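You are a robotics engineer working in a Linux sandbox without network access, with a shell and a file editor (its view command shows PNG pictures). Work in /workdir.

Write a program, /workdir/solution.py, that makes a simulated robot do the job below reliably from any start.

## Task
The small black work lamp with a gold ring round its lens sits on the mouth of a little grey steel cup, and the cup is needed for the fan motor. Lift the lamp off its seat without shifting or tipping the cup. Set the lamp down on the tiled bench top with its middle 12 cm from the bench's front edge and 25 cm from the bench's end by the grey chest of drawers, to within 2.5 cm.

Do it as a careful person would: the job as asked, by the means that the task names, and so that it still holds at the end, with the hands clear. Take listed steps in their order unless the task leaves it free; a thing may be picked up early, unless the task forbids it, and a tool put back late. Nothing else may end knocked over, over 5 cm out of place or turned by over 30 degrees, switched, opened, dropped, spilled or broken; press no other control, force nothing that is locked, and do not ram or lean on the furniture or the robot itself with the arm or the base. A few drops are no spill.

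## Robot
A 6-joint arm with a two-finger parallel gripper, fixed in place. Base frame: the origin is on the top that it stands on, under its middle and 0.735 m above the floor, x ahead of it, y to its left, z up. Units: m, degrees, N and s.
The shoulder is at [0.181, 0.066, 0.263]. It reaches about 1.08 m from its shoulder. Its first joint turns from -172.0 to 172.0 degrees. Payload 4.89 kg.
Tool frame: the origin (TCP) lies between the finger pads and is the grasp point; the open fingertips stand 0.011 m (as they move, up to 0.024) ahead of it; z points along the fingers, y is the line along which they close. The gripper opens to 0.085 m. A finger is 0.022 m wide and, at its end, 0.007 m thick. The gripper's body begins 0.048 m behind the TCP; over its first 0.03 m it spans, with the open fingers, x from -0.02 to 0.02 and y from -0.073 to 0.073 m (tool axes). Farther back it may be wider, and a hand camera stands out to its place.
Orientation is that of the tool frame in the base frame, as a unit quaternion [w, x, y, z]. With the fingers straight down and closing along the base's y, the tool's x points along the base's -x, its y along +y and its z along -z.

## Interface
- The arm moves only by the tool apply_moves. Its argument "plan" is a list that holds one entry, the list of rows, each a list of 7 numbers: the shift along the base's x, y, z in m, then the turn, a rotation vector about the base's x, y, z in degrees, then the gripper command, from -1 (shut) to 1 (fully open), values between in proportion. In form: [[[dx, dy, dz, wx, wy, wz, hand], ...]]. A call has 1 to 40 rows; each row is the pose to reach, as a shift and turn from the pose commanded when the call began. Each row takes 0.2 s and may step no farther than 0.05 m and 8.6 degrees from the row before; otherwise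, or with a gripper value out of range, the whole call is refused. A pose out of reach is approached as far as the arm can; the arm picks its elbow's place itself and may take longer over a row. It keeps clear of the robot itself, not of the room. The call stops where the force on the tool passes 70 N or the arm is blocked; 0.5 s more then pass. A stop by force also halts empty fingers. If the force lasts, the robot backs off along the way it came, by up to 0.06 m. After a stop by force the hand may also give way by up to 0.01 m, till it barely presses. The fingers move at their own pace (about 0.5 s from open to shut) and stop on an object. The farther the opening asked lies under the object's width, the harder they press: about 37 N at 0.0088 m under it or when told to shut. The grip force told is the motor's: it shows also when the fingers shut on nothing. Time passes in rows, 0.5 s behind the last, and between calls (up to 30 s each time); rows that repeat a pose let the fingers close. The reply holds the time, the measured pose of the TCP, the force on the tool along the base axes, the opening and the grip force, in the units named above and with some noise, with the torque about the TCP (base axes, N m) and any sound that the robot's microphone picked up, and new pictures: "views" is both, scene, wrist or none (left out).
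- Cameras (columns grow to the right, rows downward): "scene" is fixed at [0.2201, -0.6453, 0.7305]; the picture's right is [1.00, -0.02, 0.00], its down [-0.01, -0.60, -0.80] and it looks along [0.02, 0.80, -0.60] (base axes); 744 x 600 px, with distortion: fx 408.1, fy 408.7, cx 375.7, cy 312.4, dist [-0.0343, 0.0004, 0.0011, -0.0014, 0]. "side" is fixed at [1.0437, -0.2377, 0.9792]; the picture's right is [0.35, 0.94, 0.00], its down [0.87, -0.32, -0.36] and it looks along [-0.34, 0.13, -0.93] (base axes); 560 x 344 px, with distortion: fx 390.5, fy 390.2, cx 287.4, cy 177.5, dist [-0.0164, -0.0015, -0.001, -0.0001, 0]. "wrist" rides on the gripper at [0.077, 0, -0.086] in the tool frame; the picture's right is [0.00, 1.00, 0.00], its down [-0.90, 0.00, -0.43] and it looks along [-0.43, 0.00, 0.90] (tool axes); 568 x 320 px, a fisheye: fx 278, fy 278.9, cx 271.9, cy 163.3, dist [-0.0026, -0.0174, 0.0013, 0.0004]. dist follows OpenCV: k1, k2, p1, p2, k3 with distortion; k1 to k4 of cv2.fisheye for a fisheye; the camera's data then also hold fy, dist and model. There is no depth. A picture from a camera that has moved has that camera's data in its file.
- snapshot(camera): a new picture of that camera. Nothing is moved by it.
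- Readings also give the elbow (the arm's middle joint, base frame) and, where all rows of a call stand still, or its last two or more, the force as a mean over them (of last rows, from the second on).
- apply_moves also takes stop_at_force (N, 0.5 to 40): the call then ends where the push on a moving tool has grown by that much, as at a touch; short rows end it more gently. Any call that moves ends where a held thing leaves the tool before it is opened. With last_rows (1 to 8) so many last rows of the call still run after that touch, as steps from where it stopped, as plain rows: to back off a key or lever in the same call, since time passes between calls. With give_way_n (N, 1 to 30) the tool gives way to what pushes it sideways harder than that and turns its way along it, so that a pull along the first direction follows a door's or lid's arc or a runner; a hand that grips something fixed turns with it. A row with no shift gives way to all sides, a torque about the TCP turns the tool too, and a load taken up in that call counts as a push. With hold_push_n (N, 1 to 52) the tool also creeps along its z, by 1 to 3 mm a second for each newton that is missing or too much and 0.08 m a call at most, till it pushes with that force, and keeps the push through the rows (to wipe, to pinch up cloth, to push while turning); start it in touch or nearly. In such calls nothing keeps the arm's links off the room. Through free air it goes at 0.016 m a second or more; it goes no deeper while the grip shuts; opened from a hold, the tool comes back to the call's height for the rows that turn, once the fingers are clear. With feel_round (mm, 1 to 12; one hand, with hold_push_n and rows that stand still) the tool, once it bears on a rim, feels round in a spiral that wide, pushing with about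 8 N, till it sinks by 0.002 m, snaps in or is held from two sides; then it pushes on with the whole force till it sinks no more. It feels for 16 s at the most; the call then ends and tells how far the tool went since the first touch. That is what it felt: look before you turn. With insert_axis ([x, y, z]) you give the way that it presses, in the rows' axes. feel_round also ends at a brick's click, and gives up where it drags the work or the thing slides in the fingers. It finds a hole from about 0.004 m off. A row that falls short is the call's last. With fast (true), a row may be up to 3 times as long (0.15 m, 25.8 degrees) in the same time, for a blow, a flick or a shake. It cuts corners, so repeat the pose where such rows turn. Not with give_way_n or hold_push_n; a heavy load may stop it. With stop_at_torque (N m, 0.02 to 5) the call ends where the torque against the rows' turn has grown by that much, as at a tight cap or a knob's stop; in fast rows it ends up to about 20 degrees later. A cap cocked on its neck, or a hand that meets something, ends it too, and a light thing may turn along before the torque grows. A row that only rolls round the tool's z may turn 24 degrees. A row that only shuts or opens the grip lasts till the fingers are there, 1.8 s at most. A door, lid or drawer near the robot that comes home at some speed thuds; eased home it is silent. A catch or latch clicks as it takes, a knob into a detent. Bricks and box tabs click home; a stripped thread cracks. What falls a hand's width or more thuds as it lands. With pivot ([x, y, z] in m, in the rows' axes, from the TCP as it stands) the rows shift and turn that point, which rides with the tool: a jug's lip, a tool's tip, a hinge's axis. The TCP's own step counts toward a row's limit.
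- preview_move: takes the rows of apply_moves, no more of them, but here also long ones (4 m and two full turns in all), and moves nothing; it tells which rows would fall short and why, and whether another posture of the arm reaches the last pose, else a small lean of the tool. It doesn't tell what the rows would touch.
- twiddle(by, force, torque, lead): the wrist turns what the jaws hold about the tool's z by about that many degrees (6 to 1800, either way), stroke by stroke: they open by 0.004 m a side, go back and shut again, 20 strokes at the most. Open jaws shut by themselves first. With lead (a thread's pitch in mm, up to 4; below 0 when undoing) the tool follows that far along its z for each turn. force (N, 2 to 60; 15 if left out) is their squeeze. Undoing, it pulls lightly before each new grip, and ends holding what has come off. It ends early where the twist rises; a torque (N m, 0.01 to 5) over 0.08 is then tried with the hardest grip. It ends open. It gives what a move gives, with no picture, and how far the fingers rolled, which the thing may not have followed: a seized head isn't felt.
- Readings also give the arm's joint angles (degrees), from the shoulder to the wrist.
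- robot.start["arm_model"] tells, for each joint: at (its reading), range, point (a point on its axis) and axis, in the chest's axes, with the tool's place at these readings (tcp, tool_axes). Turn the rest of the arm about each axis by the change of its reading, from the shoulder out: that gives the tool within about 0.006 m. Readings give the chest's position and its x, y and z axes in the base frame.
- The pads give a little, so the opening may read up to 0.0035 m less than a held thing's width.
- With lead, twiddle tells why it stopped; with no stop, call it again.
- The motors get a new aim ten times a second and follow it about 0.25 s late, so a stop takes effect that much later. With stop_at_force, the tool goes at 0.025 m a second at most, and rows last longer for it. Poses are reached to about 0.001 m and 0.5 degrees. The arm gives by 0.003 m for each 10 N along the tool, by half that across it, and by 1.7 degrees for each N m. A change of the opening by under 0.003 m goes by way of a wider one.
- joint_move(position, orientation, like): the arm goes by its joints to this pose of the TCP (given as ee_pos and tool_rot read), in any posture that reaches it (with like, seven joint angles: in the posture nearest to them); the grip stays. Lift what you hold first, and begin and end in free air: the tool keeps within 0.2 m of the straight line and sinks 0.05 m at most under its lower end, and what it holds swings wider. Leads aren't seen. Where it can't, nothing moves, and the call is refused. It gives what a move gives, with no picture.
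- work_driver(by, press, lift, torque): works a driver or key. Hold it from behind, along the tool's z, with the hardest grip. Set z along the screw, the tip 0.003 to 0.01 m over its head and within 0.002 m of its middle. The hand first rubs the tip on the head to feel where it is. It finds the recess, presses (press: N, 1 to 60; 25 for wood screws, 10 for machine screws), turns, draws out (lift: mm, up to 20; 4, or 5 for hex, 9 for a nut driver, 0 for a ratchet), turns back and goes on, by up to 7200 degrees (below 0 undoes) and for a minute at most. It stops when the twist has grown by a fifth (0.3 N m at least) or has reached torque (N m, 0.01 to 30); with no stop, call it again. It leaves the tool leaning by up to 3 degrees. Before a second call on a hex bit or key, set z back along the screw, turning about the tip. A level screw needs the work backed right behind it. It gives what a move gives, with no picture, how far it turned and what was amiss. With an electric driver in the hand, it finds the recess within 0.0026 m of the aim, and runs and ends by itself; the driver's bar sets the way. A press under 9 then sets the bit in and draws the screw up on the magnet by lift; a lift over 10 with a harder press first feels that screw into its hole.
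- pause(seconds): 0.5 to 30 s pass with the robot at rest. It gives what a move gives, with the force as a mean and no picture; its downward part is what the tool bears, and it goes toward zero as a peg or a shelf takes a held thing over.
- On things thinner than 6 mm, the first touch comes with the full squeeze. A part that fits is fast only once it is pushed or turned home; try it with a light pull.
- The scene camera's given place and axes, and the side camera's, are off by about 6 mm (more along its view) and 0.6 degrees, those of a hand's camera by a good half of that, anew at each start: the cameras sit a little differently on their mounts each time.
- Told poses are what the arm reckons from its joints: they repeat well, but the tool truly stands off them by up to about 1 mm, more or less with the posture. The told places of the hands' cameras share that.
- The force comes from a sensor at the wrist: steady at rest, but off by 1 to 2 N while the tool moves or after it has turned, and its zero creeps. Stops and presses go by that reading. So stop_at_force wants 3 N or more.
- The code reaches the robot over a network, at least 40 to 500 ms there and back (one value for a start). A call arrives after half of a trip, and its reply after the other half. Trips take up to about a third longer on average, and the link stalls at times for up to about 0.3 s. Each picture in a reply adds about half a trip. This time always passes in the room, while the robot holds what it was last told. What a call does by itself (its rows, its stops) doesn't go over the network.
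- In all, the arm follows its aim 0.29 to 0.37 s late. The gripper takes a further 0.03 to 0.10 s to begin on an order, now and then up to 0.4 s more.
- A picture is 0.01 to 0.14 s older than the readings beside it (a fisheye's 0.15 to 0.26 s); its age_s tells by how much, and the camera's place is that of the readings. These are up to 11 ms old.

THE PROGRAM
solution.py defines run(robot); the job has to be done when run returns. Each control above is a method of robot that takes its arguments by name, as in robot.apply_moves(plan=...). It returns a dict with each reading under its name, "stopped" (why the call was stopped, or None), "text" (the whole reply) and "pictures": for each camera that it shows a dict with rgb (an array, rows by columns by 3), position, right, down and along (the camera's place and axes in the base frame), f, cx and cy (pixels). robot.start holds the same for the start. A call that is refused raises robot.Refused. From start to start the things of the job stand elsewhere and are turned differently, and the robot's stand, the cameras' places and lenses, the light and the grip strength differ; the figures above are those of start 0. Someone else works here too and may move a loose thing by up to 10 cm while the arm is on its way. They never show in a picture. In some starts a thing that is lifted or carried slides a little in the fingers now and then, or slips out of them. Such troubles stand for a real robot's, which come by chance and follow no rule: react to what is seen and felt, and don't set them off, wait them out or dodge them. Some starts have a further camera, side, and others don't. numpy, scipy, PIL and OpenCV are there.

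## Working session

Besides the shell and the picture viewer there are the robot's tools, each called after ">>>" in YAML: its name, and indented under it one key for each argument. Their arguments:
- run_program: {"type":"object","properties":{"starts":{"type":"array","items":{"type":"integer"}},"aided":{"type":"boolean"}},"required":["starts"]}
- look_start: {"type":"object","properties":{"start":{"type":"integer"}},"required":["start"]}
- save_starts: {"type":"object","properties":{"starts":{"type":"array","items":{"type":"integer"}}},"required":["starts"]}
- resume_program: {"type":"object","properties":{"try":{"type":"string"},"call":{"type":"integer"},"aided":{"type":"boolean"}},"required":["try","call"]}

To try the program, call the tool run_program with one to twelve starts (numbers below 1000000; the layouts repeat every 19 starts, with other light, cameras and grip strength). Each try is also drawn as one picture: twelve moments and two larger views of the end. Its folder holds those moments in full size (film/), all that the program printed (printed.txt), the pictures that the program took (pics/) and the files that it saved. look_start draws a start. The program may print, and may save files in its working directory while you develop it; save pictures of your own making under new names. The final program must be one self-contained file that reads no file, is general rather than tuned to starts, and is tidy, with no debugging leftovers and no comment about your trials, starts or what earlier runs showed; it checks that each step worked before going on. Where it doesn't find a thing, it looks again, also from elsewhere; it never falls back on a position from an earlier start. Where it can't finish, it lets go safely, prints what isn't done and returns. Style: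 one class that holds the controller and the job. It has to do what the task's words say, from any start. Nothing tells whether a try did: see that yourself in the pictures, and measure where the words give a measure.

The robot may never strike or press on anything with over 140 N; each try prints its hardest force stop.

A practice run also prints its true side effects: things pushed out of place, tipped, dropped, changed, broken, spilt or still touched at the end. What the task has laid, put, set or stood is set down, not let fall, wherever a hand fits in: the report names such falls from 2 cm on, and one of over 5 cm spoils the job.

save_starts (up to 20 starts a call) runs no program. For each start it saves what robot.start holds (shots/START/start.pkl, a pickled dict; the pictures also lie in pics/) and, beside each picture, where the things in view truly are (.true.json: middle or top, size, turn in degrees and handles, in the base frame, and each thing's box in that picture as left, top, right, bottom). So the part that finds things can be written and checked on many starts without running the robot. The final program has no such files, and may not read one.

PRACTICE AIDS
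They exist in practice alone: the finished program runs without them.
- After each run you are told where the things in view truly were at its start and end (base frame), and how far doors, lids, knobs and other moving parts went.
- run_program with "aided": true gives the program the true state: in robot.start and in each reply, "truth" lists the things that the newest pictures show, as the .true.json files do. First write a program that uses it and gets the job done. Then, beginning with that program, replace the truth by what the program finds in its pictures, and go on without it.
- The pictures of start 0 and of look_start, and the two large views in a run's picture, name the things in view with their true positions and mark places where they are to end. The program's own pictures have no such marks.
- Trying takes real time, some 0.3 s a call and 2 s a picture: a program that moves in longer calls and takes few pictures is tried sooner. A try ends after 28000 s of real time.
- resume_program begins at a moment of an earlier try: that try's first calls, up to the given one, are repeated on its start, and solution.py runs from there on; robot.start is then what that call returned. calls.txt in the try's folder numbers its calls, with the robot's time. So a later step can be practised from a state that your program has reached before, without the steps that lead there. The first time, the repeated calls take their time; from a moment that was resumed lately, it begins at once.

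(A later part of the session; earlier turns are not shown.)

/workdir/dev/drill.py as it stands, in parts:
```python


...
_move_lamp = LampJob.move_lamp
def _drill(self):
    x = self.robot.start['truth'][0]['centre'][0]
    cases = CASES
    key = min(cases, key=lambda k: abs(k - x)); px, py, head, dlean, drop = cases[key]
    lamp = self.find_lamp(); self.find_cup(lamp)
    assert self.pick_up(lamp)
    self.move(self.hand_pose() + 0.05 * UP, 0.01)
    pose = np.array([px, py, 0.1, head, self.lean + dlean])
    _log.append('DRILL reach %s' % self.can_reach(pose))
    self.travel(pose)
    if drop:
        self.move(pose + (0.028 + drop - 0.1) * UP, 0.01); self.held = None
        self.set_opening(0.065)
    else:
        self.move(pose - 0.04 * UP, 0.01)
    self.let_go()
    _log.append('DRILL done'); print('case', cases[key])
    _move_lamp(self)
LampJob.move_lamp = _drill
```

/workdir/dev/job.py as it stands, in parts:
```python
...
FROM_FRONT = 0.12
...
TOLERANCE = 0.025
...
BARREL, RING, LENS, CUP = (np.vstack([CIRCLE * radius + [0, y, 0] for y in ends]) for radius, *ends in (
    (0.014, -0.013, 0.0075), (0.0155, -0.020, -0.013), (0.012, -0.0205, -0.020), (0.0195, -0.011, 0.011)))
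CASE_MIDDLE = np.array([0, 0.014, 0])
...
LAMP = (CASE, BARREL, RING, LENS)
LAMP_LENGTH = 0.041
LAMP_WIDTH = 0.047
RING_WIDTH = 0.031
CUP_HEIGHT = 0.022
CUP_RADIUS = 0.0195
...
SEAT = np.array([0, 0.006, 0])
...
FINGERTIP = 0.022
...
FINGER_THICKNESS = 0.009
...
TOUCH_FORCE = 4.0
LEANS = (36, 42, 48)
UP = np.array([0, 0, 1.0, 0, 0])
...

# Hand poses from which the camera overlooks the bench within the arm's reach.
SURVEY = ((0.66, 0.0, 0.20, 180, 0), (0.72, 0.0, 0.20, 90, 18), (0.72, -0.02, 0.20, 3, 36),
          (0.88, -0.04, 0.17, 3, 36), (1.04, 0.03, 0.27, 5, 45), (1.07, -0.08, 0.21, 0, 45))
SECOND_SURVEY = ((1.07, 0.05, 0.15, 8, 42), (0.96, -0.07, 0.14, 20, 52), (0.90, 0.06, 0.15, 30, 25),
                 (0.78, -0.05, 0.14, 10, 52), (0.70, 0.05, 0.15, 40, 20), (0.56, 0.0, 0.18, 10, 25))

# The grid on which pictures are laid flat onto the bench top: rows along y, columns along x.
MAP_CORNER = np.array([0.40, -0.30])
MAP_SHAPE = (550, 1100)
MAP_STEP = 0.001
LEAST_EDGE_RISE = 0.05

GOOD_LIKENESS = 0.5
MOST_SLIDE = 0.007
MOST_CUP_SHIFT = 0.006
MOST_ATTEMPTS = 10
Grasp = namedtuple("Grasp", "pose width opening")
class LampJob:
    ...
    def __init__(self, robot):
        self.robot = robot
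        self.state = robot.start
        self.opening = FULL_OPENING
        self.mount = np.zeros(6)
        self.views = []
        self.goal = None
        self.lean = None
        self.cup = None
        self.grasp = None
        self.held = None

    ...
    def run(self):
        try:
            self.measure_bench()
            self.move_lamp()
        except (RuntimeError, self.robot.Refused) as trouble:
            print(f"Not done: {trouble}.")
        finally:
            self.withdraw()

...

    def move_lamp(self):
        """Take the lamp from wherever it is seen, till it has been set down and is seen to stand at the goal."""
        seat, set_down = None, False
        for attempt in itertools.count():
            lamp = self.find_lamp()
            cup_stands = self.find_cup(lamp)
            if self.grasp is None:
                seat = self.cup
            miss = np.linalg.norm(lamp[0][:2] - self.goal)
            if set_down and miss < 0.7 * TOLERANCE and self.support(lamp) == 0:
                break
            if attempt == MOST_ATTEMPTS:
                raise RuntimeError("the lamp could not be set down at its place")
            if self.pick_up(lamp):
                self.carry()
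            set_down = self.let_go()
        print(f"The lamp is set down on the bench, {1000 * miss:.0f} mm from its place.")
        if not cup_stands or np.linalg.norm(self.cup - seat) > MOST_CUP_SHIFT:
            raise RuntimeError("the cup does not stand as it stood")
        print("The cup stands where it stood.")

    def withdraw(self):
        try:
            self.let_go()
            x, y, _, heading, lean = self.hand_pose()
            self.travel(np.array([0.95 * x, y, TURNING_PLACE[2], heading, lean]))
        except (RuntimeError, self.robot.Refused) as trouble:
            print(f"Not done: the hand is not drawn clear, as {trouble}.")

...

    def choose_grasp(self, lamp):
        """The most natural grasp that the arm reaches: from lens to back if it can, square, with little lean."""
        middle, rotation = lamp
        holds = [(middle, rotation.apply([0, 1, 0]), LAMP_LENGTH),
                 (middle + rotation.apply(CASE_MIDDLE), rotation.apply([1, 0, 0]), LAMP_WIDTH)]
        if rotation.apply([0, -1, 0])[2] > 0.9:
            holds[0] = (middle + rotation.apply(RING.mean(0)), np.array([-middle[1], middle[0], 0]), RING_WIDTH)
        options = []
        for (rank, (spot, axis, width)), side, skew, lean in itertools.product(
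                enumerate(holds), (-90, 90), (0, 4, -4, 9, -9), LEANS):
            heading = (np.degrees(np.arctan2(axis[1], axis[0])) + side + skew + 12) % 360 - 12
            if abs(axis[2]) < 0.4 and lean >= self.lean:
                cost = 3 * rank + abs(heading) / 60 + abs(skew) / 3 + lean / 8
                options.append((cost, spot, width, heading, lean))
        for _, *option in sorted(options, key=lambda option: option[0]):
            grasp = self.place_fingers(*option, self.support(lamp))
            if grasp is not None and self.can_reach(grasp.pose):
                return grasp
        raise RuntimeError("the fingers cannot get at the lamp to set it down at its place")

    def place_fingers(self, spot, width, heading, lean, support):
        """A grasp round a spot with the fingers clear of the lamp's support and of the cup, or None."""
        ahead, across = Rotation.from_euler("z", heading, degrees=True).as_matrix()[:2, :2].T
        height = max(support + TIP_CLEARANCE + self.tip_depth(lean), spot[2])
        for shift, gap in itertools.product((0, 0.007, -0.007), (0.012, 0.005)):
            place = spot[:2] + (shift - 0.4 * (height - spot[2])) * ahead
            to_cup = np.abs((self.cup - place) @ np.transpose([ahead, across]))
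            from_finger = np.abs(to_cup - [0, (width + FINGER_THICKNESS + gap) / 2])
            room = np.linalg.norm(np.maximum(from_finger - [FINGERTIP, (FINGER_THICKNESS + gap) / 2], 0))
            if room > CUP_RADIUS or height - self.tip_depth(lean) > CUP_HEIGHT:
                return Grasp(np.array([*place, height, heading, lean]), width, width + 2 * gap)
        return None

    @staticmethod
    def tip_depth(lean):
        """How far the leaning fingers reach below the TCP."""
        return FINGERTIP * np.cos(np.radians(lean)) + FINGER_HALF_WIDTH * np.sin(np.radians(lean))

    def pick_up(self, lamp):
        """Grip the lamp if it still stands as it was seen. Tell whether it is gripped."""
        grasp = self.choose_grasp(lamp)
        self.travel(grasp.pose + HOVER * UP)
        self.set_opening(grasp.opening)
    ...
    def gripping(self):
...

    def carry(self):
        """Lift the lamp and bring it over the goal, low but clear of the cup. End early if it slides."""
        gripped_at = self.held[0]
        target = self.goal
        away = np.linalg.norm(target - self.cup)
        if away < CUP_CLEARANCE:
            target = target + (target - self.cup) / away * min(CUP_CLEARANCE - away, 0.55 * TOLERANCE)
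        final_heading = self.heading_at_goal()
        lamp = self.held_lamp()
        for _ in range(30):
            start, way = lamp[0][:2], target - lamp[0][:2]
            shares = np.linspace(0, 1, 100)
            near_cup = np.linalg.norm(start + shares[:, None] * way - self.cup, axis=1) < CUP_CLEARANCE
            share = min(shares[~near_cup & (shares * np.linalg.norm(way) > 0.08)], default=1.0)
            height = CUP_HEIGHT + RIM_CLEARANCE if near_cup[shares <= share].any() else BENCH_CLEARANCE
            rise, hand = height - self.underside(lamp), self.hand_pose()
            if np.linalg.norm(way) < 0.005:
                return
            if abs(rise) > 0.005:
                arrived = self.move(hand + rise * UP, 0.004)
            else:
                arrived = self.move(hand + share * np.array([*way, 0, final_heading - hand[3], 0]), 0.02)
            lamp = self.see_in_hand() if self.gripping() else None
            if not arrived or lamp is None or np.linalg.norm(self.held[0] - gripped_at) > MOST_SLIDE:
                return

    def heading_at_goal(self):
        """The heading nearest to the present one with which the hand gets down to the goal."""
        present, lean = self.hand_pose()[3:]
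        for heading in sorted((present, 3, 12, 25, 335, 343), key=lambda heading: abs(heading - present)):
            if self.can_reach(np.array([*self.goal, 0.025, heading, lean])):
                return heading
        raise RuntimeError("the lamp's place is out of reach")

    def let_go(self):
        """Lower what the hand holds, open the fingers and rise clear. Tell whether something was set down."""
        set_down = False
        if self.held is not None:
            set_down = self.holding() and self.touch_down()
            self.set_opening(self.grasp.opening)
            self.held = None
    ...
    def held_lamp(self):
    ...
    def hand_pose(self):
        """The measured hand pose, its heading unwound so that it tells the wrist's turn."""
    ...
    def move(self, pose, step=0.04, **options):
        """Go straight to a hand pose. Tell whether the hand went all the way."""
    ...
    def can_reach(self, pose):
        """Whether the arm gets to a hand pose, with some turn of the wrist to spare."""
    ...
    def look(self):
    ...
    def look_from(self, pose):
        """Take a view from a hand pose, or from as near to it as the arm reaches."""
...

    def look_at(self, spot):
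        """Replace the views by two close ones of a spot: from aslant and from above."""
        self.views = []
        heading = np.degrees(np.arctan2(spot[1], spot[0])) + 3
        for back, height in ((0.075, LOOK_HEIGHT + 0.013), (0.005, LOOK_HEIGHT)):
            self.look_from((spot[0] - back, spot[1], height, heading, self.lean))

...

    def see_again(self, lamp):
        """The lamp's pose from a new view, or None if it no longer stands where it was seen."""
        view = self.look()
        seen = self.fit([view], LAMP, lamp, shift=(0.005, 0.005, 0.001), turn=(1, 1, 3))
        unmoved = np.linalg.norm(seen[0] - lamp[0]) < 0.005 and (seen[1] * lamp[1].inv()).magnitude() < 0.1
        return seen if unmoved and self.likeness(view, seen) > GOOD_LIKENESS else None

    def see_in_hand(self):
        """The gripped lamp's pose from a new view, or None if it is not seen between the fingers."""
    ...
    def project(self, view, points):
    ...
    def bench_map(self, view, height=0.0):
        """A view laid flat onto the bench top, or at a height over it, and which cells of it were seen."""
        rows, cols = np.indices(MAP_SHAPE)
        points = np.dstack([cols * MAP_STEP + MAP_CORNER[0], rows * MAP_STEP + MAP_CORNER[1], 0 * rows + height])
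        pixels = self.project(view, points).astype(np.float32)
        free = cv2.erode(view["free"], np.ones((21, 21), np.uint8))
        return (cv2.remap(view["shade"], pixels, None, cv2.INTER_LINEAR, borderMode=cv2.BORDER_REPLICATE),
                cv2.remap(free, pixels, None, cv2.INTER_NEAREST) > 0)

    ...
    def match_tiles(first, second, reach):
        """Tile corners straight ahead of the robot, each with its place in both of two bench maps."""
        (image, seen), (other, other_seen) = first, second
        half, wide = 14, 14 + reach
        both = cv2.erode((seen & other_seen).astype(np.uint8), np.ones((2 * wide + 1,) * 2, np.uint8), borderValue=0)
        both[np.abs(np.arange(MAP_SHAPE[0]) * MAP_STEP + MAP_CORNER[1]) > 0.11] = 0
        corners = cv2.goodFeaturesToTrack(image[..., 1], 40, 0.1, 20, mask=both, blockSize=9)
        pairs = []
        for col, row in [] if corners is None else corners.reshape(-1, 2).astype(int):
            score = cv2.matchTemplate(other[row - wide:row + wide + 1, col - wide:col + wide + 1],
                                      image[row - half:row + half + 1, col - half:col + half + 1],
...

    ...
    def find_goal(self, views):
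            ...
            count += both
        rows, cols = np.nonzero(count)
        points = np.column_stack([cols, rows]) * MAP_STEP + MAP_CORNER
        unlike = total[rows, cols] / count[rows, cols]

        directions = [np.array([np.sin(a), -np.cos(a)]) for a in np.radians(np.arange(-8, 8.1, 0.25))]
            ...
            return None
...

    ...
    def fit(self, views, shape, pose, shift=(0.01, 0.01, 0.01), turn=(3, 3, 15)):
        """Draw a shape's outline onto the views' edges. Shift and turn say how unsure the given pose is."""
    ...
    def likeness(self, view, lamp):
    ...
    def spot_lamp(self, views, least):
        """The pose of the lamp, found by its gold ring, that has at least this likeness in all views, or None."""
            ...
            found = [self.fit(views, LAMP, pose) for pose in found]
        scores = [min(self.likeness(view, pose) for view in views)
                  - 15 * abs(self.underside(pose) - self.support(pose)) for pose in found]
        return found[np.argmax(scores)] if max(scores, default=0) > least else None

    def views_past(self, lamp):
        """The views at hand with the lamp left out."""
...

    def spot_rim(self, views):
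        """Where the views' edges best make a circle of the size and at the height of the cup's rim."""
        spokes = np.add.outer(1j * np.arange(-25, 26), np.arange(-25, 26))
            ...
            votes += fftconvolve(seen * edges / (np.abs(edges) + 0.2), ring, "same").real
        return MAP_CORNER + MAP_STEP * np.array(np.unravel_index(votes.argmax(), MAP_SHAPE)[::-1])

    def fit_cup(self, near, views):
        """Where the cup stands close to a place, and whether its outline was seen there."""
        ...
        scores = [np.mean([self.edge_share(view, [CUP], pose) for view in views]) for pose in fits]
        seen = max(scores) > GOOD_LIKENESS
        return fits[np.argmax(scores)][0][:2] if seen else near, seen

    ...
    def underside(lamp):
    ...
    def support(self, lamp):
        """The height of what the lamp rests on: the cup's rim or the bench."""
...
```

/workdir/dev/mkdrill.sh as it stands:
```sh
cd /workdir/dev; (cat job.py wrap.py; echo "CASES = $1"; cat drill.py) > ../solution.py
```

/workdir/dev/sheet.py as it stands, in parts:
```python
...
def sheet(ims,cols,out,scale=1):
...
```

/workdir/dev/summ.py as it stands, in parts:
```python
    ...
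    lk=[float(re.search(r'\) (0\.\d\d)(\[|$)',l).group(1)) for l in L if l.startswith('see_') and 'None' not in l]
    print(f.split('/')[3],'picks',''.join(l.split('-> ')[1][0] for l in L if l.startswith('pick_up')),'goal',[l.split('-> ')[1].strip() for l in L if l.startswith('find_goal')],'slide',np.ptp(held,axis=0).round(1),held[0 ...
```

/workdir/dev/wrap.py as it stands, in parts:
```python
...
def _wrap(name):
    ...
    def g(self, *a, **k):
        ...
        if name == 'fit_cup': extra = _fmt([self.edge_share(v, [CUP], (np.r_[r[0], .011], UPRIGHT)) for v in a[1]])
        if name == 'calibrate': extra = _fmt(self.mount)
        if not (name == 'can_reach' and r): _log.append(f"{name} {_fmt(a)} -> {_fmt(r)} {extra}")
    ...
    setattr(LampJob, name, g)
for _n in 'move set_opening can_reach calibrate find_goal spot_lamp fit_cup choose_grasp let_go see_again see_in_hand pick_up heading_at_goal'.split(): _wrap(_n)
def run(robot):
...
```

```bash
cd /workdir && cat > dev/tail.sh <<'E'
sed -n "/$2/,\$p" /workdir/runs/$1/log.txt | grep -v '^can_reach\|^spot_lamp ((v) \|^heading_at' | sed 's/the commanded pose.*//; s/the force on the tool changed by as much as was asked/force/; s/\([0-9][0-9]\.[0-9]\)[0-9]*/\1/g; s/, /,/g; s/^see_again (.*)) ->/see_again/; s/^pick_up (.*)) ->/pick_up/; s/^choose_grasp (.*)) ->/grasp/; s/^move (.*) ->/move/' | cut -c1-170 | head -${3:-30}
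E
bash dev/tail.sh 009_start3 'DRILL done' 34; echo; bash dev/tail.sh 009_start100 'DRILL done' 28
```

```text
DRILL done
move True t=64.0 at [1.0276,0.0047,0.1103,3.515,36.2] w=0.085 f=[-0.12,-0.39,-0.29]  []
move True t=65.6 at [1.0977,0.0032,0.0959,3.0436,35.8] w=0.085 f=[0.81,-0.22,0.2]  []
spot_lamp ((v v) 0.5000) -> ([1.1029,0.004,0.0145] R[-1.0,-0.0,21.0]) (0.7214 0.7710)
move True t=69.8 at [0.6144,0.0015,0.1104,3.0436,35.8] w=0.085 f=[-0.62,-0.18,0.37]  []
move True t=71.4 at [0.6845,0.0012,0.0976,2.8671,35.8] w=0.085 f=[0.63,-0.42,0.11]  []
fit_cup ([0.689,0.0] (v v)) -> ([0.6893,0.0008] True) (0.8996 0.9912)
grasp ([1.0978,0.002,0.0283,21.1,36.0] 0.0410 0.0650) 
move True t=75.2 at [1.0976,0.0022,0.0728,21.4,36.2] w=0.085 f=[0.73,-0.23,0.07]  []
set_opening (0.0650) -> None t=77.0 at [1.0977,0.0021,0.0728,21.2,36.3] w=0.0647 f=[0.16,-0.52,-0.19]  []
see_again ([1.1027,0.0038,0.0148] R[-1.0,0.0,20.0]) 0.76
move True t=80.0 at [1.0976,0.0017,0.0285,21.3,35.9] w=0.0647 f=[-0.07,0.6,-0.14]  []
see_again ([1.103,0.0035,0.0136] R[-1.0,2.0,19.0]) 0.78
move True t=81.3 at [1.0976,0.0016,0.0286,21.3,35.7] w=0.0647 f=[-0.01,0.47,-0.08]  []
set_opening (0.0300) -> None t=84.8 at [1.0977,0.0015,0.0287,21.3,35.7] w=0.041 f=[-0.03,0.44,-0.14]  []
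pick_up True 
move True t=86.9 at [1.0982,0.0014,0.0464,21.3,36.1] w=0.0413 f=[0.2,0.34,-0.83]  []
see_in_hand () -> ([1.1058,0.0045,0.0125] R[-1.0,1.0,19.0]) 0.84[-0.0134,-0.0003,0.0322]
move False t=88.3 at [1.0982,0.0014,0.0464,21.3,36.1] w=0.0413 f=None stopped in row 3: force; 
set_opening (0.0650) -> None t=90.9 at [1.098,0.0016,0.0462,21.3,35.6] w=0.0655 f=[0.01,0.02,0.51]  []
move True t=93.0 at [1.0982,0.0015,0.0967,21.3,35.6] w=0.0655 f=[-0.1,-0.17,0.64]  []
set_opening (0.0850) -> None t=94.8 at [1.0981,0.0014,0.097,21.3,36.0] w=0.085 f=[-0.05,-0.11,0.69]  []
let_go () -> True 
move True t=97.2 at [1.0295,0.0054,0.1104,3.2627,36.1] w=0.085 f=[-0.44,-0.11,0.86]  []
move True t=98.8 at [1.1007,0.005,0.097,3.2625,35.7] w=0.085 f=[0.77,-0.03,1.16]  []
spot_lamp ((v v) 0.5000) -> ([1.1055,0.0045,0.0143] R[-1.0,-1.0,22.0]) (0.7338 0.7810)
move True t=103.0 at [0.6141,0.0004,0.1095,2.8984,36.0] w=0.085 f=[-0.58,0.03,1.21]  []
move True t=104.6 at [0.6849,0.0007,0.0967,2.7895,36.0] w=0.085 f=[0.48,0.25,0.81]  []
fit_cup ([0.69,0.0] (v v)) -> ([0.69,0.0008] True) (0.9004 0.9618)
grasp ([1.1005,0.0025,0.0277,21.9,42.0] 0.0410 0.0650) 
move True t=108.5 at [1.0999,0.0035,0.0729,22.3,41.9] w=0.085 f=[1.34,-0.16,0.6]  []
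set_opening (0.0650) -> None t=110.9 at [1.0998,0.0022,0.0729,22.3,42.0] w=0.0655 f=[0.26,0.0,0.23]  []
see_again None 
pick_up False 

DRILL done
move True t=79.1 at [0.7206,-0.0001,0.2003,170.2,35.9] w=0.0853 f=[-0.28,0.15,0.0]  []
move True t=87.7 at [0.7196,-0.0002,0.1997,4.7879,35.9] w=0.0853 f=[0.49,0.27,2.71]  []
move True t=89.7 at [0.6426,0.0218,0.1102,4.4214,35.8] w=0.0853 f=[0.66,0.52,2.96]  []
move True t=91.8 at [0.7127,0.021,0.0966,4.9321,36.2] w=0.0853 f=[1.77,0.32,2.47]  []
spot_lamp ((v v) 0.5000) -> ([0.7181,0.0202,0.0138] R[-0.0,2.0,170.0]) (0.7497 0.7981)
move True t=94.5 at [0.74,-0.0003,0.1103,2.9002,35.7] w=0.0853 f=[0.97,0.49,2.04]  []
move True t=96.6 at [0.8105,-0.0005,0.0971,2.9359,36.1] w=0.0853 f=[1.38,0.6,2.6]  []
fit_cup ([0.815,0.0] (v v)) -> ([0.8153,-0.0001] True) (0.9514 0.9995)
grasp ([0.7238,0.0192,0.0283,169.8,36.0] 0.0410 0.0650) 
move True t=100.5 at [0.7195,0.0004,0.1997,2.9359,36.1] w=0.0853 f=[0.36,0.39,2.64]  []
move True t=109.3 at [0.7205,-0.0002,0.2005,169.9,35.7] w=0.0853 f=[-0.51,-0.02,-0.54]  []
move True t=111.4 at [0.7241,0.0193,0.0729,170.0,36.1] w=0.0853 f=[-0.25,-0.19,-0.5]  []
set_opening (0.0650) -> None t=113.3 at [0.7241,0.0193,0.0729,170.0,36.1] w=0.0655 f=[-0.08,-0.31,-0.09]  []
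see_again ([0.7178,0.0213,0.0136] R[-0.0,2.0,170.0]) 0.83
move True t=116.7 at [0.7236,0.0192,0.0285,169.4,36.0] w=0.0655 f=[0.1,0.57,0.19]  []
see_again ([0.7179,0.0213,0.0135] R[-0.0,3.0,170.0]) 0.83
move True t=118.5 at [0.7234,0.02,0.0286,169.9,36.1] w=0.0655 f=[0.13,0.52,0.05]  []
set_opening (0.0300) -> None t=121.3 at [0.7235,0.02,0.0287,169.9,36.1] w=0.0407 f=[0.13,0.47,0.07]  []
pick_up True 
move True t=125.1 at [0.723,0.0202,0.071,169.9,36.1] w=0.0407 f=[-0.14,1.02,-1.12]  []
see_in_hand () -> ([0.7178,0.0219,0.0567] R[-0.0,3.0,170.0]) 0.76[-0.004,0.0007,0.0147]
move False t=128.7 at [0.8452,0.0107,0.0703,122.6,36.1] w=0.0302 f=None stopped in row 13: the held thing left the tool; 
set_opening (0.0650) -> None t=131.2 at [0.8452,0.011,0.0704,122.7,36.1] w=0.0648 f=[0.5,0.62,1.09]  []
move True t=133.0 at [0.8452,0.011,0.0974,122.7,36.1] w=0.0648 f=[0.34,0.86,0.95]  []
set_opening (0.0850) -> None t=135.4 at [0.845,0.011,0.0973,122.7,35.9] w=0.0853 f=[0.64,0.99,0.69]  []
let_go () -> False 
move True t=138.3 at [0.7205,-0.0002,0.1996,122.7,36.1] w=0.0853 f=[0.1,0.49,1.19]  []
```

```bash
cd /workdir && python3 - <<'E'
import sys,glob,cv2; sys.path.insert(0,'dev')
from sheet import sheet
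a=sorted(glob.glob('runs/009_start100/pics/*wrist.png')); b=sorted(glob.glob('runs/009_start3/pics/*wrist.png'))
print(len(a),len(b))
fs=[a[20],a[21],a[22],a[27],b[-7],b[-4]]
ims=[]
for f in fs:
    im=cv2.imread(f); cv2.putText(im,f[9:17]+f[-14:-10],(30,25),0,.7,(0,255,0),2); ims.append(im)
sheet(ims,3,'view/a.jpg')
E
sed -n '/let_go () -> False/,$p' runs/009_start100/log.txt | grep spot_lamp | head -12; bash dev/tail.sh 009_start37 'DRILL done' 200 | grep -A3 'pick_up' | grep -v set_open; echo; bash dev/tail.sh 009_start12 'DRILL reach' 200 | grep  'fit_cup\|False\|grasp\|spot'
```

```text
75 31
spot_lamp ((v) 0.3500) -> ([0.7909, 0.0477, 0.0187] R[86.0, 16.0, 108.0]) (0.7597)
spot_lamp ((v v) 0.5000) -> None 
spot_lamp ((v) 0.3500) -> ([0.791, 0.0464, 0.0178] R[89.0, 19.0, 110.0]) (0.7287)
spot_lamp ((v v) 0.5000) -> None 
spot_lamp ((v) 0.3500) -> ([0.7907, 0.0465, 0.0178] R[90.0, 19.0, 110.0]) (0.7140)
spot_lamp ((v v) 0.5000) -> None 
spot_lamp ((v) 0.3500) -> ([0.7901, 0.0462, 0.0194] R[87.0, 11.0, 111.0]) (0.6315)
spot_lamp ((v v) 0.5000) -> None 
spot_lamp ((v) 0.3500) -> ([0.7909, 0.0465, 0.0179] R[90.0, 18.0, 111.0]) (0.7141)
spot_lamp ((v v) 0.5000) -> None 
spot_lamp ((v) 0.3500) -> ([0.7908, 0.0464, 0.0177] R[89.0, 19.0, 109.0]) (0.6988)
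spot_lamp ((v v) 0.5000) -> None 
pick_up True 
move True t=112.0 at [0.8015,-0.0336,0.0472,79.5,36.4] w=0.0412 f=[0.14,-0.13,-0.99]  []
see_in_hand () -> ([0.805,-0.0275,0.021] R[-1.0,1.0,81.0]) 0.78[-0.0102,0.0024,0.0251]
move False t=114.8 at [0.8017,-0.0339,0.0393,79.5,36.4] w=0.0412 f=None stopped in row 9: force; 
--
pick_up True 
move True t=161.4 at [0.8041,-0.0341,0.0475,79.7,35.7] w=0.0407 f=[0.37,-0.29,-1.36]  []
see_in_hand () -> ([0.8072,-0.0273,0.0333] R[-1.0,1.0,81.0]) 0.75[-0.0024,0.0019,0.0158]
move True t=163.9 at [0.8842,-0.0295,0.0475,64.4,35.6] w=0.0407 f=[0.79,0.23,-1.07]  []
--
pick_up True 
move True t=205.9 at [0.9679,-0.0245,0.0451,48.8,36.0] w=0.0407 f=[0.19,-0.33,-1.04]  []
see_in_hand () -> ([0.9735,-0.0209,0.0314] R[0.0,1.0,50.0]) 0.77[-0.0029,0.0018,0.0148]
move True t=208.5 at [1.0479,-0.0186,0.0453,33.0,36.1] w=0.0407 f=[0.72,0.08,-0.52]  []

move False t=55.7 at [0.9752,0.0202,0.0342,29.7,36.1] w=0.041 f=None stopped in row 21: force; 
move False t=57.9 at [0.9752,0.0199,0.0284,30.3,35.9] w=0.041 f=None stopped in row 8: force; 
spot_lamp ((v v) 0.5000) -> ([0.9801,0.0206,0.0144] R[-4.0,-3.0,31.0]) (0.7901 0.7972)
fit_cup ([1.031,-0.008] (v v)) -> ([1.0309,-0.0075] True) (0.9038 0.9954)
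grasp ([0.9753,0.0178,0.0283,31.2,36.0] 0.0410 0.0510) 
move False t=101.7 at [1.0845,-0.0141,0.0286,24.9,36.0] w=0.0413 f=None stopped in row 34: force; 
spot_lamp ((v v) 0.5000) -> ([1.091,-0.0125,0.0138] R[-3.0,-1.0,24.0]) (0.7915 0.8036)
fit_cup ([1.031,-0.008] (v v)) -> ([1.0308,-0.0074] True) (0.9223 0.9895)
let_go () -> False 
```

View /workdir/view/a.jpg

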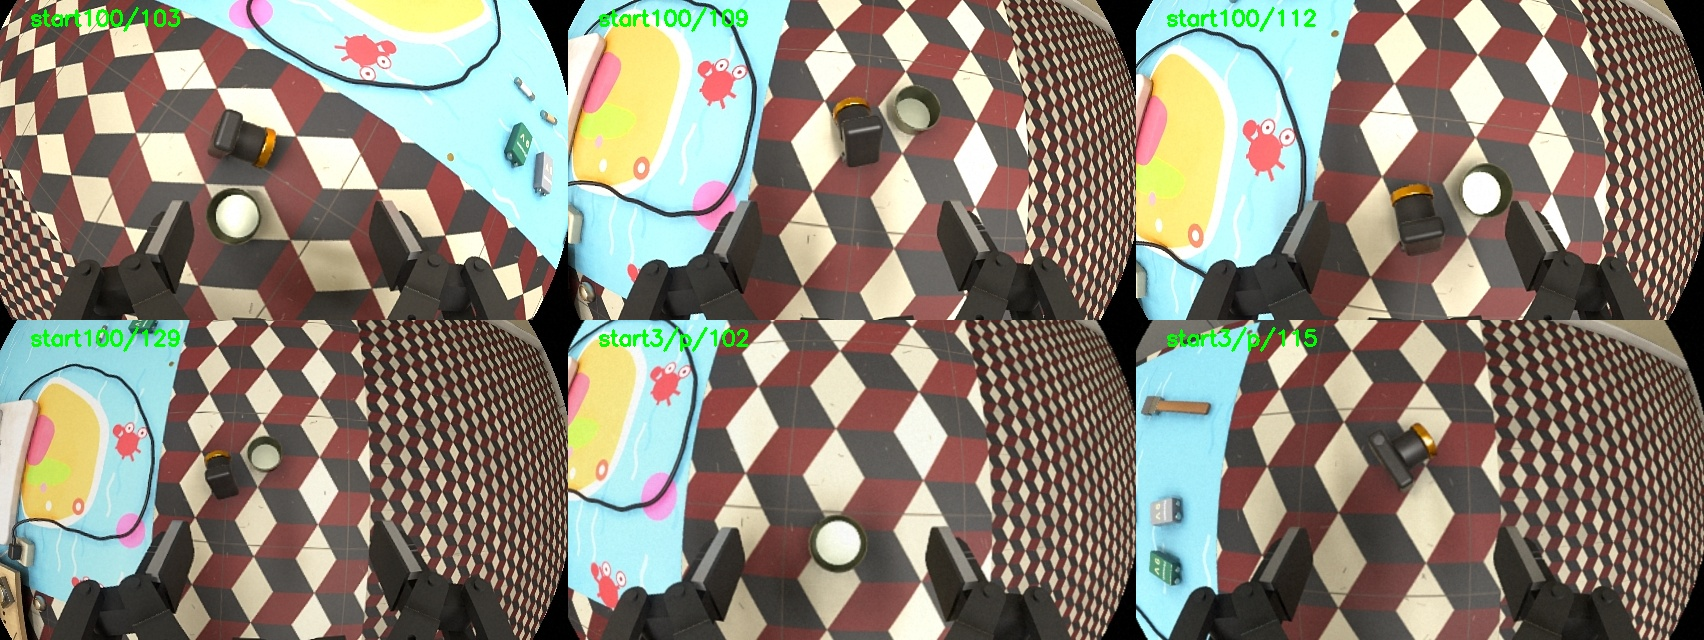

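```bash
cd /workdir/dev && bash tail.sh 009_start37 't=163.9' 6; python3 - <<'E'
s=open('job.py').read()
def between(a,b,new):
    global s
    i=s.index(a); k=s.index(b,i) if b else len(s)
    s=s[:i]+new+s[k:]
def rep(a,b):
    global s
    assert s.count(a)==1,(a,s.count(a))
    s=s.replace(a,b)
rep("        self.cup = None\n","        self.seat = None\n        self.cup = None\n")
rep('''            self.move_lamp()
''','''            self.report(self.move_lamp())
''')
between("    def move_lamp(self):","    def withdraw",'''    def move_lamp(self):
        """Take the lamp from wherever it is seen, till it has been set down and is seen to stay at the goal."""
        set_down = False
        for _ in range(MOST_ATTEMPTS):
            lamp = self.find_lamp()
            if set_down and np.linalg.norm(lamp[0][:2] - self.goal) < 0.7 * TOLERANCE and self.support(lamp) == 0:
                if self.look_over(lamp):
                    return lamp
            else:
                self.track_cup(lamp)
                if self.pick_up(lamp):
                    self.carry()
                set_down = self.let_go()
        raise RuntimeError("the lamp could not be set down at its place")

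    def report(self, lamp):
        miss = np.linalg.norm(lamp[0][:2] - self.goal)
        print(f"The lamp is set down on the bench, {1000 * miss:.0f} mm from its place.")
        if abs(lamp[1].apply([0, 0, 1])[2]) < 0.9:
            print("Not done: the lamp does not stand the same way up as it stood.")
        if not self.find_cup(lamp) or np.linalg.norm(self.cup - self.seat) > MOST_CUP_SHIFT:
            raise RuntimeError("the cup does not stand as it stood")
        print("The cup stands where it stood.")

''')
between("    def choose_grasp(self, lamp):","    @staticmethod\n    def tip_depth",'''    def choose_grasp(self, lamp):
        """The most natural grasp that the arm reaches: from lens to back if it can, and square to the lamp."""
        middle, rotation = lamp
        holds = [(middle, rotation.apply([0, 1, 0]), LAMP_LENGTH),
                 (middle + rotation.apply(CASE_MIDDLE), rotation.apply([1, 0, 0]), LAMP_WIDTH)]
        if rotation.apply([0, -1, 0])[2] > 0.9:
            holds[0] = (middle + rotation.apply(RING.mean(0)), np.array([-middle[1], middle[0], 0]), RING_WIDTH)
        options = []
        for (rank, (spot, axis, width)), side, skew in itertools.product(enumerate(holds), (-90, 90), SKEWS):
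            heading = (np.degrees(np.arctan2(axis[1], axis[0])) + side + skew - LEAST_HEADING) % 360 + LEAST_HEADING
            if abs(axis[2]) < 0.4:
                options.append((3 * rank + abs(heading) / 60 + abs(skew) / 3, spot, width, heading))
        for _, spot, width, heading in sorted(options, key=lambda option: option[0]):
            grasps = list(self.clear_grasps(spot, width, heading, self.support(lamp)))
            if grasps and self.can_reach(grasps[-1].pose):
                return next((grasp for grasp in grasps[:-1] if self.can_reach(grasp.pose)), grasps[-1])
        raise RuntimeError("the fingers cannot get at the lamp to set it down at its place")

    def clear_grasps(self, spot, width, heading, support):
        """Grasps round a spot with the fingers clear of the support and the cup. The last reaches farthest."""
        ahead, across = Rotation.from_euler("z", heading, degrees=True).as_matrix()[:2, :2].T
        for lean, shift in STRETCHES:
            lean = max(lean, self.lean)
            height = max(support + TIP_CLEARANCE + self.tip_depth(lean), spot[2])
            place = spot[:2] + (shift - 0.4 * (height - spot[2])) * ahead
            to_cup = np.abs((self.cup - place) @ np.transpose([ahead, across]))
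            for gap in FINGER_GAPS:
                from_finger = np.abs(to_cup - [0, (width + FINGER_THICKNESS + gap) / 2])
                room = np.linalg.norm(np.maximum(from_finger - [FINGERTIP, (FINGER_THICKNESS + gap) / 2], 0))
                if room > CUP_RADIUS or height - self.tip_depth(lean) > CUP_HEIGHT:
                    yield Grasp(np.array([*place, height, heading, lean]), width, width + 2 * gap)
                    break

''')
between("    def carry(self):","    def heading_at_goal",'''    def carry(self):
        """Lift the lamp and bring it over the goal, with a look after each leg. End early if it slides."""
        gripped_at, lamp, final_heading = self.held[0], self.held_lamp(), self.heading_at_goal()
        way = self.way_to_goal(lamp)
        for leg, (place, height) in enumerate(way, 1):
            hand = self.hand_pose()
            if leg == len(way) or leg > 1 and np.linalg.norm(lamp[0][:2] - self.cup) > CUP_CLEARANCE:
                hand[3] = final_heading
            rise = height - self.underside(lamp)
            pose = hand + [*(place - lamp[0][:2]), rise, 0, 0]
            guard = {"stop_at_force": TOUCH_FORCE} if rise < -MOST_SLIDE else {}
            arrived = self.move(pose, 0.004 if abs(rise) > MOST_SLIDE else 0.02, **guard)
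            lamp = self.see_in_hand() if self.gripping() else None
            if not arrived or lamp is None or np.linalg.norm(self.held[0] - gripped_at) > MOST_SLIDE:
                return

    def way_to_goal(self, lamp):
        """Places for the carried lamp, each with the height of its underside: up, off the cup, then low."""
        start = lamp[0][:2]
        away = np.linalg.norm(self.goal - self.cup)
        outward = (self.goal - self.cup) / away
        target = self.goal + outward * np.clip(CUP_CLEARANCE - away, 0, TOLERANCE / 2)
        way = []
        if self.support(lamp) > 0:
            beside = self.cup + outward * min(ROUND_CUP, np.linalg.norm(target - self.cup))
            way, start = [(place, CUP_HEIGHT + RIM_CLEARANCE) for place in (start, beside)], beside
        places = [start]
        for corner in [*self.way_round_cup(start, target), target]:
            legs = int(np.linalg.norm(corner - places[-1]) / LONGEST_LEG + 0.99)
            places += list(np.linspace(places[-1], corner, legs + 1)[1:])
        return way + [(place, BENCH_CLEARANCE) for place in places]

    def way_round_cup(self, start, target):
        """Corners that lead round the cup and keep off the front edge. None if the straight way is clear."""
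        distances = np.linalg.norm(np.linspace(start, target, 100) - self.cup, axis=1)
        if distances.min() > min(CUP_CLEARANCE, distances[0], distances[-1]) - 0.0001:
            return []
        first, last = (complex(*(place - self.cup)) for place in (start, target))
        short = np.angle(last / first)
        for sweep in (short, short - np.copysign(2 * np.pi, short)):
            angles = np.angle(first) + np.linspace(0, sweep, int(abs(sweep) / 0.7) + 2)
            corners = self.cup + ROUND_CUP * np.column_stack([np.cos(angles), np.sin(angles)])
            if corners[:, 1].min() > self.goal[1] - FROM_FRONT + EDGE_CLEARANCE:
                break
        return corners

''')
between("    def look_at(self, spot):","    def see_again(self",'''    def look_at(self, spot, aslant=SLANTS[0]):
        """Replace the views by two close ones of a spot: from aslant and from above."""
        self.views = []
        for offset in (aslant, (-0.005, 0, 0)):
            x, y, z = np.array([*spot[:2], LOOK_HEIGHT]) + offset
            self.look_from((x, y, z, np.degrees(np.arctan2(y, x)) + 3, self.lean))

    def look_over(self, lamp):
        """Draw back till both the lamp and the cup are in view. Tell whether the lamp still stands where it was."""
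        x, y = (lamp[0][:2] + self.cup) / 2 - [0.03, 0]
        height = max(TURNING_PLACE[2], 0.9 * np.linalg.norm(lamp[0][:2] - self.cup))
        self.views = []
        view = self.look_from((x, y, height, np.degrees(np.arctan2(y, x)) + 3, 24))
        return self.likeness(view, self.fit([view], LAMP, lamp, shift=(0.003, 0.003, 0.001))) > POOR_LIKENESS

    def find_lamp(self):
        """The lamp's pose from close views. It is sought in the views at hand, then all over the bench."""
        self.look()
        for next_pose in (*SURVEY[2:], *SECOND_SURVEY, *SURVEY[1::-1], SURVEY[2]):
            for aslant in SLANTS:
                glimpses = (self.spot_lamp([view], POOR_LIKENESS) for view in reversed(self.views))
                glimpse = next((lamp for lamp in glimpses if lamp is not None), None)
                if glimpse is None:
                    break
                self.look_at(glimpse[0], aslant)
                lamp = self.spot_lamp(self.views, GOOD_LIKENESS)
                if lamp is not None:
                    return lamp
            self.views = []
            self.look_from(next_pose)
        raise RuntimeError("the lamp was not found")

    def track_cup(self, lamp):
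        """Keep track of the cup: it is under a lamp that stands raised, and a lamp beside it may have hit it."""
        if self.support(lamp) > 0:
            self.cup, _ = self.fit_cup(lamp[0][:2] + lamp[1].apply(SEAT)[:2], self.views_past(lamp))
        elif self.cup is None or np.linalg.norm(lamp[0][:2] - self.cup) < 2 * CUP_CLEARANCE:
            self.find_cup(lamp)
        if self.cup is None:
            raise RuntimeError("the cup was not found, so the lamp was left where it is")
        if self.grasp is None:
            self.seat = self.cup

    def find_cup(self, lamp):
        """Seek the open cup in the views at hand, then in close ones. Tell whether it was seen standing."""
        near = lamp[0][:2] if self.cup is None else self.cup
        for offset in (None, 0, -0.08, 0.05):
            if offset is not None:
                self.look_at(near + [offset, 0])
            views = self.views_past(lamp)
            place, seen = self.fit_cup(self.spot_rim(near, views), views)
            if seen:
                self.cup = place
                return True
        return False

''')
rep('''    def spot_rim(self, views):
        """Where the views' edges best make a circle of the size and at the height of the cup's rim."""''','''    def spot_rim(self, near, views):
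        """Where, round a place, the views' edges best make a circle like the cup's rim."""''')
rep('''        return MAP_CORNER + MAP_STEP * np.array(np.unravel_index(votes.argmax(), MAP_SHAPE)[::-1])
''','''        close = np.linalg.norm(MAP - near, axis=-1) < 2 * CUP_CLEARANCE
        return MAP[close][votes[close].argmax()]
''')
rep('''        rows, cols = np.indices(MAP_SHAPE)
        points = np.dstack([cols * MAP_STEP + MAP_CORNER[0], rows * MAP_STEP + MAP_CORNER[1], 0 * rows + height])
        pixels = self.project(view, points).astype(np.float32)
''','''        pixels = self.project(view, np.dstack([MAP, np.full(MAP_SHAPE, height)])).astype(np.float32)
''')
rep("both[np.abs(np.arange(MAP_SHAPE[0]) * MAP_STEP + MAP_CORNER[1]) > 0.11] = 0","both[np.abs(MAP[..., 1]) > 0.11] = 0")
rep('''        rows, cols = np.nonzero(count)
        points = np.column_stack([cols, rows]) * MAP_STEP + MAP_CORNER
        unlike = total[rows, cols] / count[rows, cols]
''','''        points, unlike = MAP[count > 0], total[count > 0] / count[count > 0]
''')
rep("LEAST_EDGE_RISE = 0.05\n","MAP = MAP_CORNER + MAP_STEP * np.dstack(np.indices(MAP_SHAPE)[::-1])\n")
rep("GOOD_LIKENESS = 0.5\n","# Limits of the checks.\nLEAST_EDGE_RISE = 0.05\nGOOD_LIKENESS = 0.5\nPOOR_LIKENESS = 0.3\nCUP_LIKENESS = 0.65\n")
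rep("seen = max(scores) > GOOD_LIKENESS","seen = max(scores) > CUP_LIKENESS")
rep("scores = [min(self.likeness(view, pose) for view in views)\n","scores = [np.mean([self.likeness(view, pose) for view in views])\n")
between("LEANS = (36, 42, 48)","# Hand poses from which",'''LEAST_HEADING = -12
UP = np.array([0, 0, 1.0, 0, 0])

# Ways to vary a grasp: its heading, its lean and shift along the heading, and the gap beside each open finger.
SKEWS = (0, 4, -4, 9, -9)
LEANS = (36, 42, 48)
STRETCHES = ((36, 0), (36, 0.008), (42, 0), (36, -0.008), (48, -0.008), (48, -0.016))
FINGER_GAPS = (0.012, 0.005)

# Room that is kept, and the place in free air where the wrist makes its large turns.
TIP_CLEARANCE = 0.004
BENCH_CLEARANCE = 0.015
RIM_CLEARANCE = 0.015
CUP_CLEARANCE = 0.06
EDGE_CLEARANCE = 0.035
ROUND_CUP = 0.07
LONGEST_LEG = 0.09
HOVER = 0.045
LOOK_HEIGHT = 0.097
TURNING_PLACE = (0.72, 0.0, 0.20)

''')
rep("\n# The grid on which","# Where the hand stands for a slanting view of a spot, from its place over that spot.\nSLANTS = ((-0.075, 0, 0.013), (-0.02, -0.06, 0.02), (-0.02, 0.06, 0.02))\n\n# The grid on which")
open('job.py','w').write(s)
w=open('wrap.py').read()
w=w.replace("fit_cup choose_grasp","fit_cup look_over way_to_goal choose_grasp").replace("        if name == 'calibrate'","        if name == 'look_over': extra = '%.2f' % self.likeness(self.views[-1], self.fit(self.views, LAMP, a[0], shift=(0.003, 0.003, 0.001)))\n        if name == 'calibrate'")
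open('wrap.py','w').write(w)
d=open('drill.py').read().replace("self.find_cup(lamp)","self.track_cup(lamp)").replace("    _move_lamp(self)","    return _move_lamp(self)")
open('drill.py','w').write(d)
m=open('summ.py').read().replace(",'unreach'",",'over',[l.split()[-1] for l in L if l.startswith('look_over')],[l[l.rindex('('):] for l in L if l.startswith('fit_cup')][-1:],'unreach'").replace(",'snd',set(l[l.rindex('['):] for l in L if l.startswith(('move','set_o')))-{'[]'}",",'left',sum('left the tool' in l for l in L)").replace(",held[0].round(1)","")
open('summ.py','w').write(m)
E
cat job.py wrap.py > ../solution.py; wc -l job.py
```

```text
move True t=163.9 at [0.8842,-0.0295,0.0475,64.4,35.6] w=0.0407 f=[0.79,0.23,-1.07]  []
see_in_hand () -> ([0.8894,-0.024,0.0278] R[-1.0,1.0,65.0]) 0.75[-0.0057,0.0022,0.0202]
move True t=166.6 at [0.9664,-0.0247,0.0482,48.3,35.8] w=0.0407 f=[1.09,0.53,-0.89]  []
see_in_hand () -> ([0.9733,-0.0202,0.022] R[-1.0,1.0,49.0]) 0.81[-0.0089,0.0021,0.0259]
move False t=169.2 at [0.9663,-0.0248,0.0412,48.3,35.7] w=0.0407 f=None stopped in row 8: force; 
set_opening (0.0650) -> None t=172.2 at [0.9662,-0.0249,0.041,48.2,35.7] w=0.0655 f=[0.3,0.38,0.31]  []
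773 job.py
```

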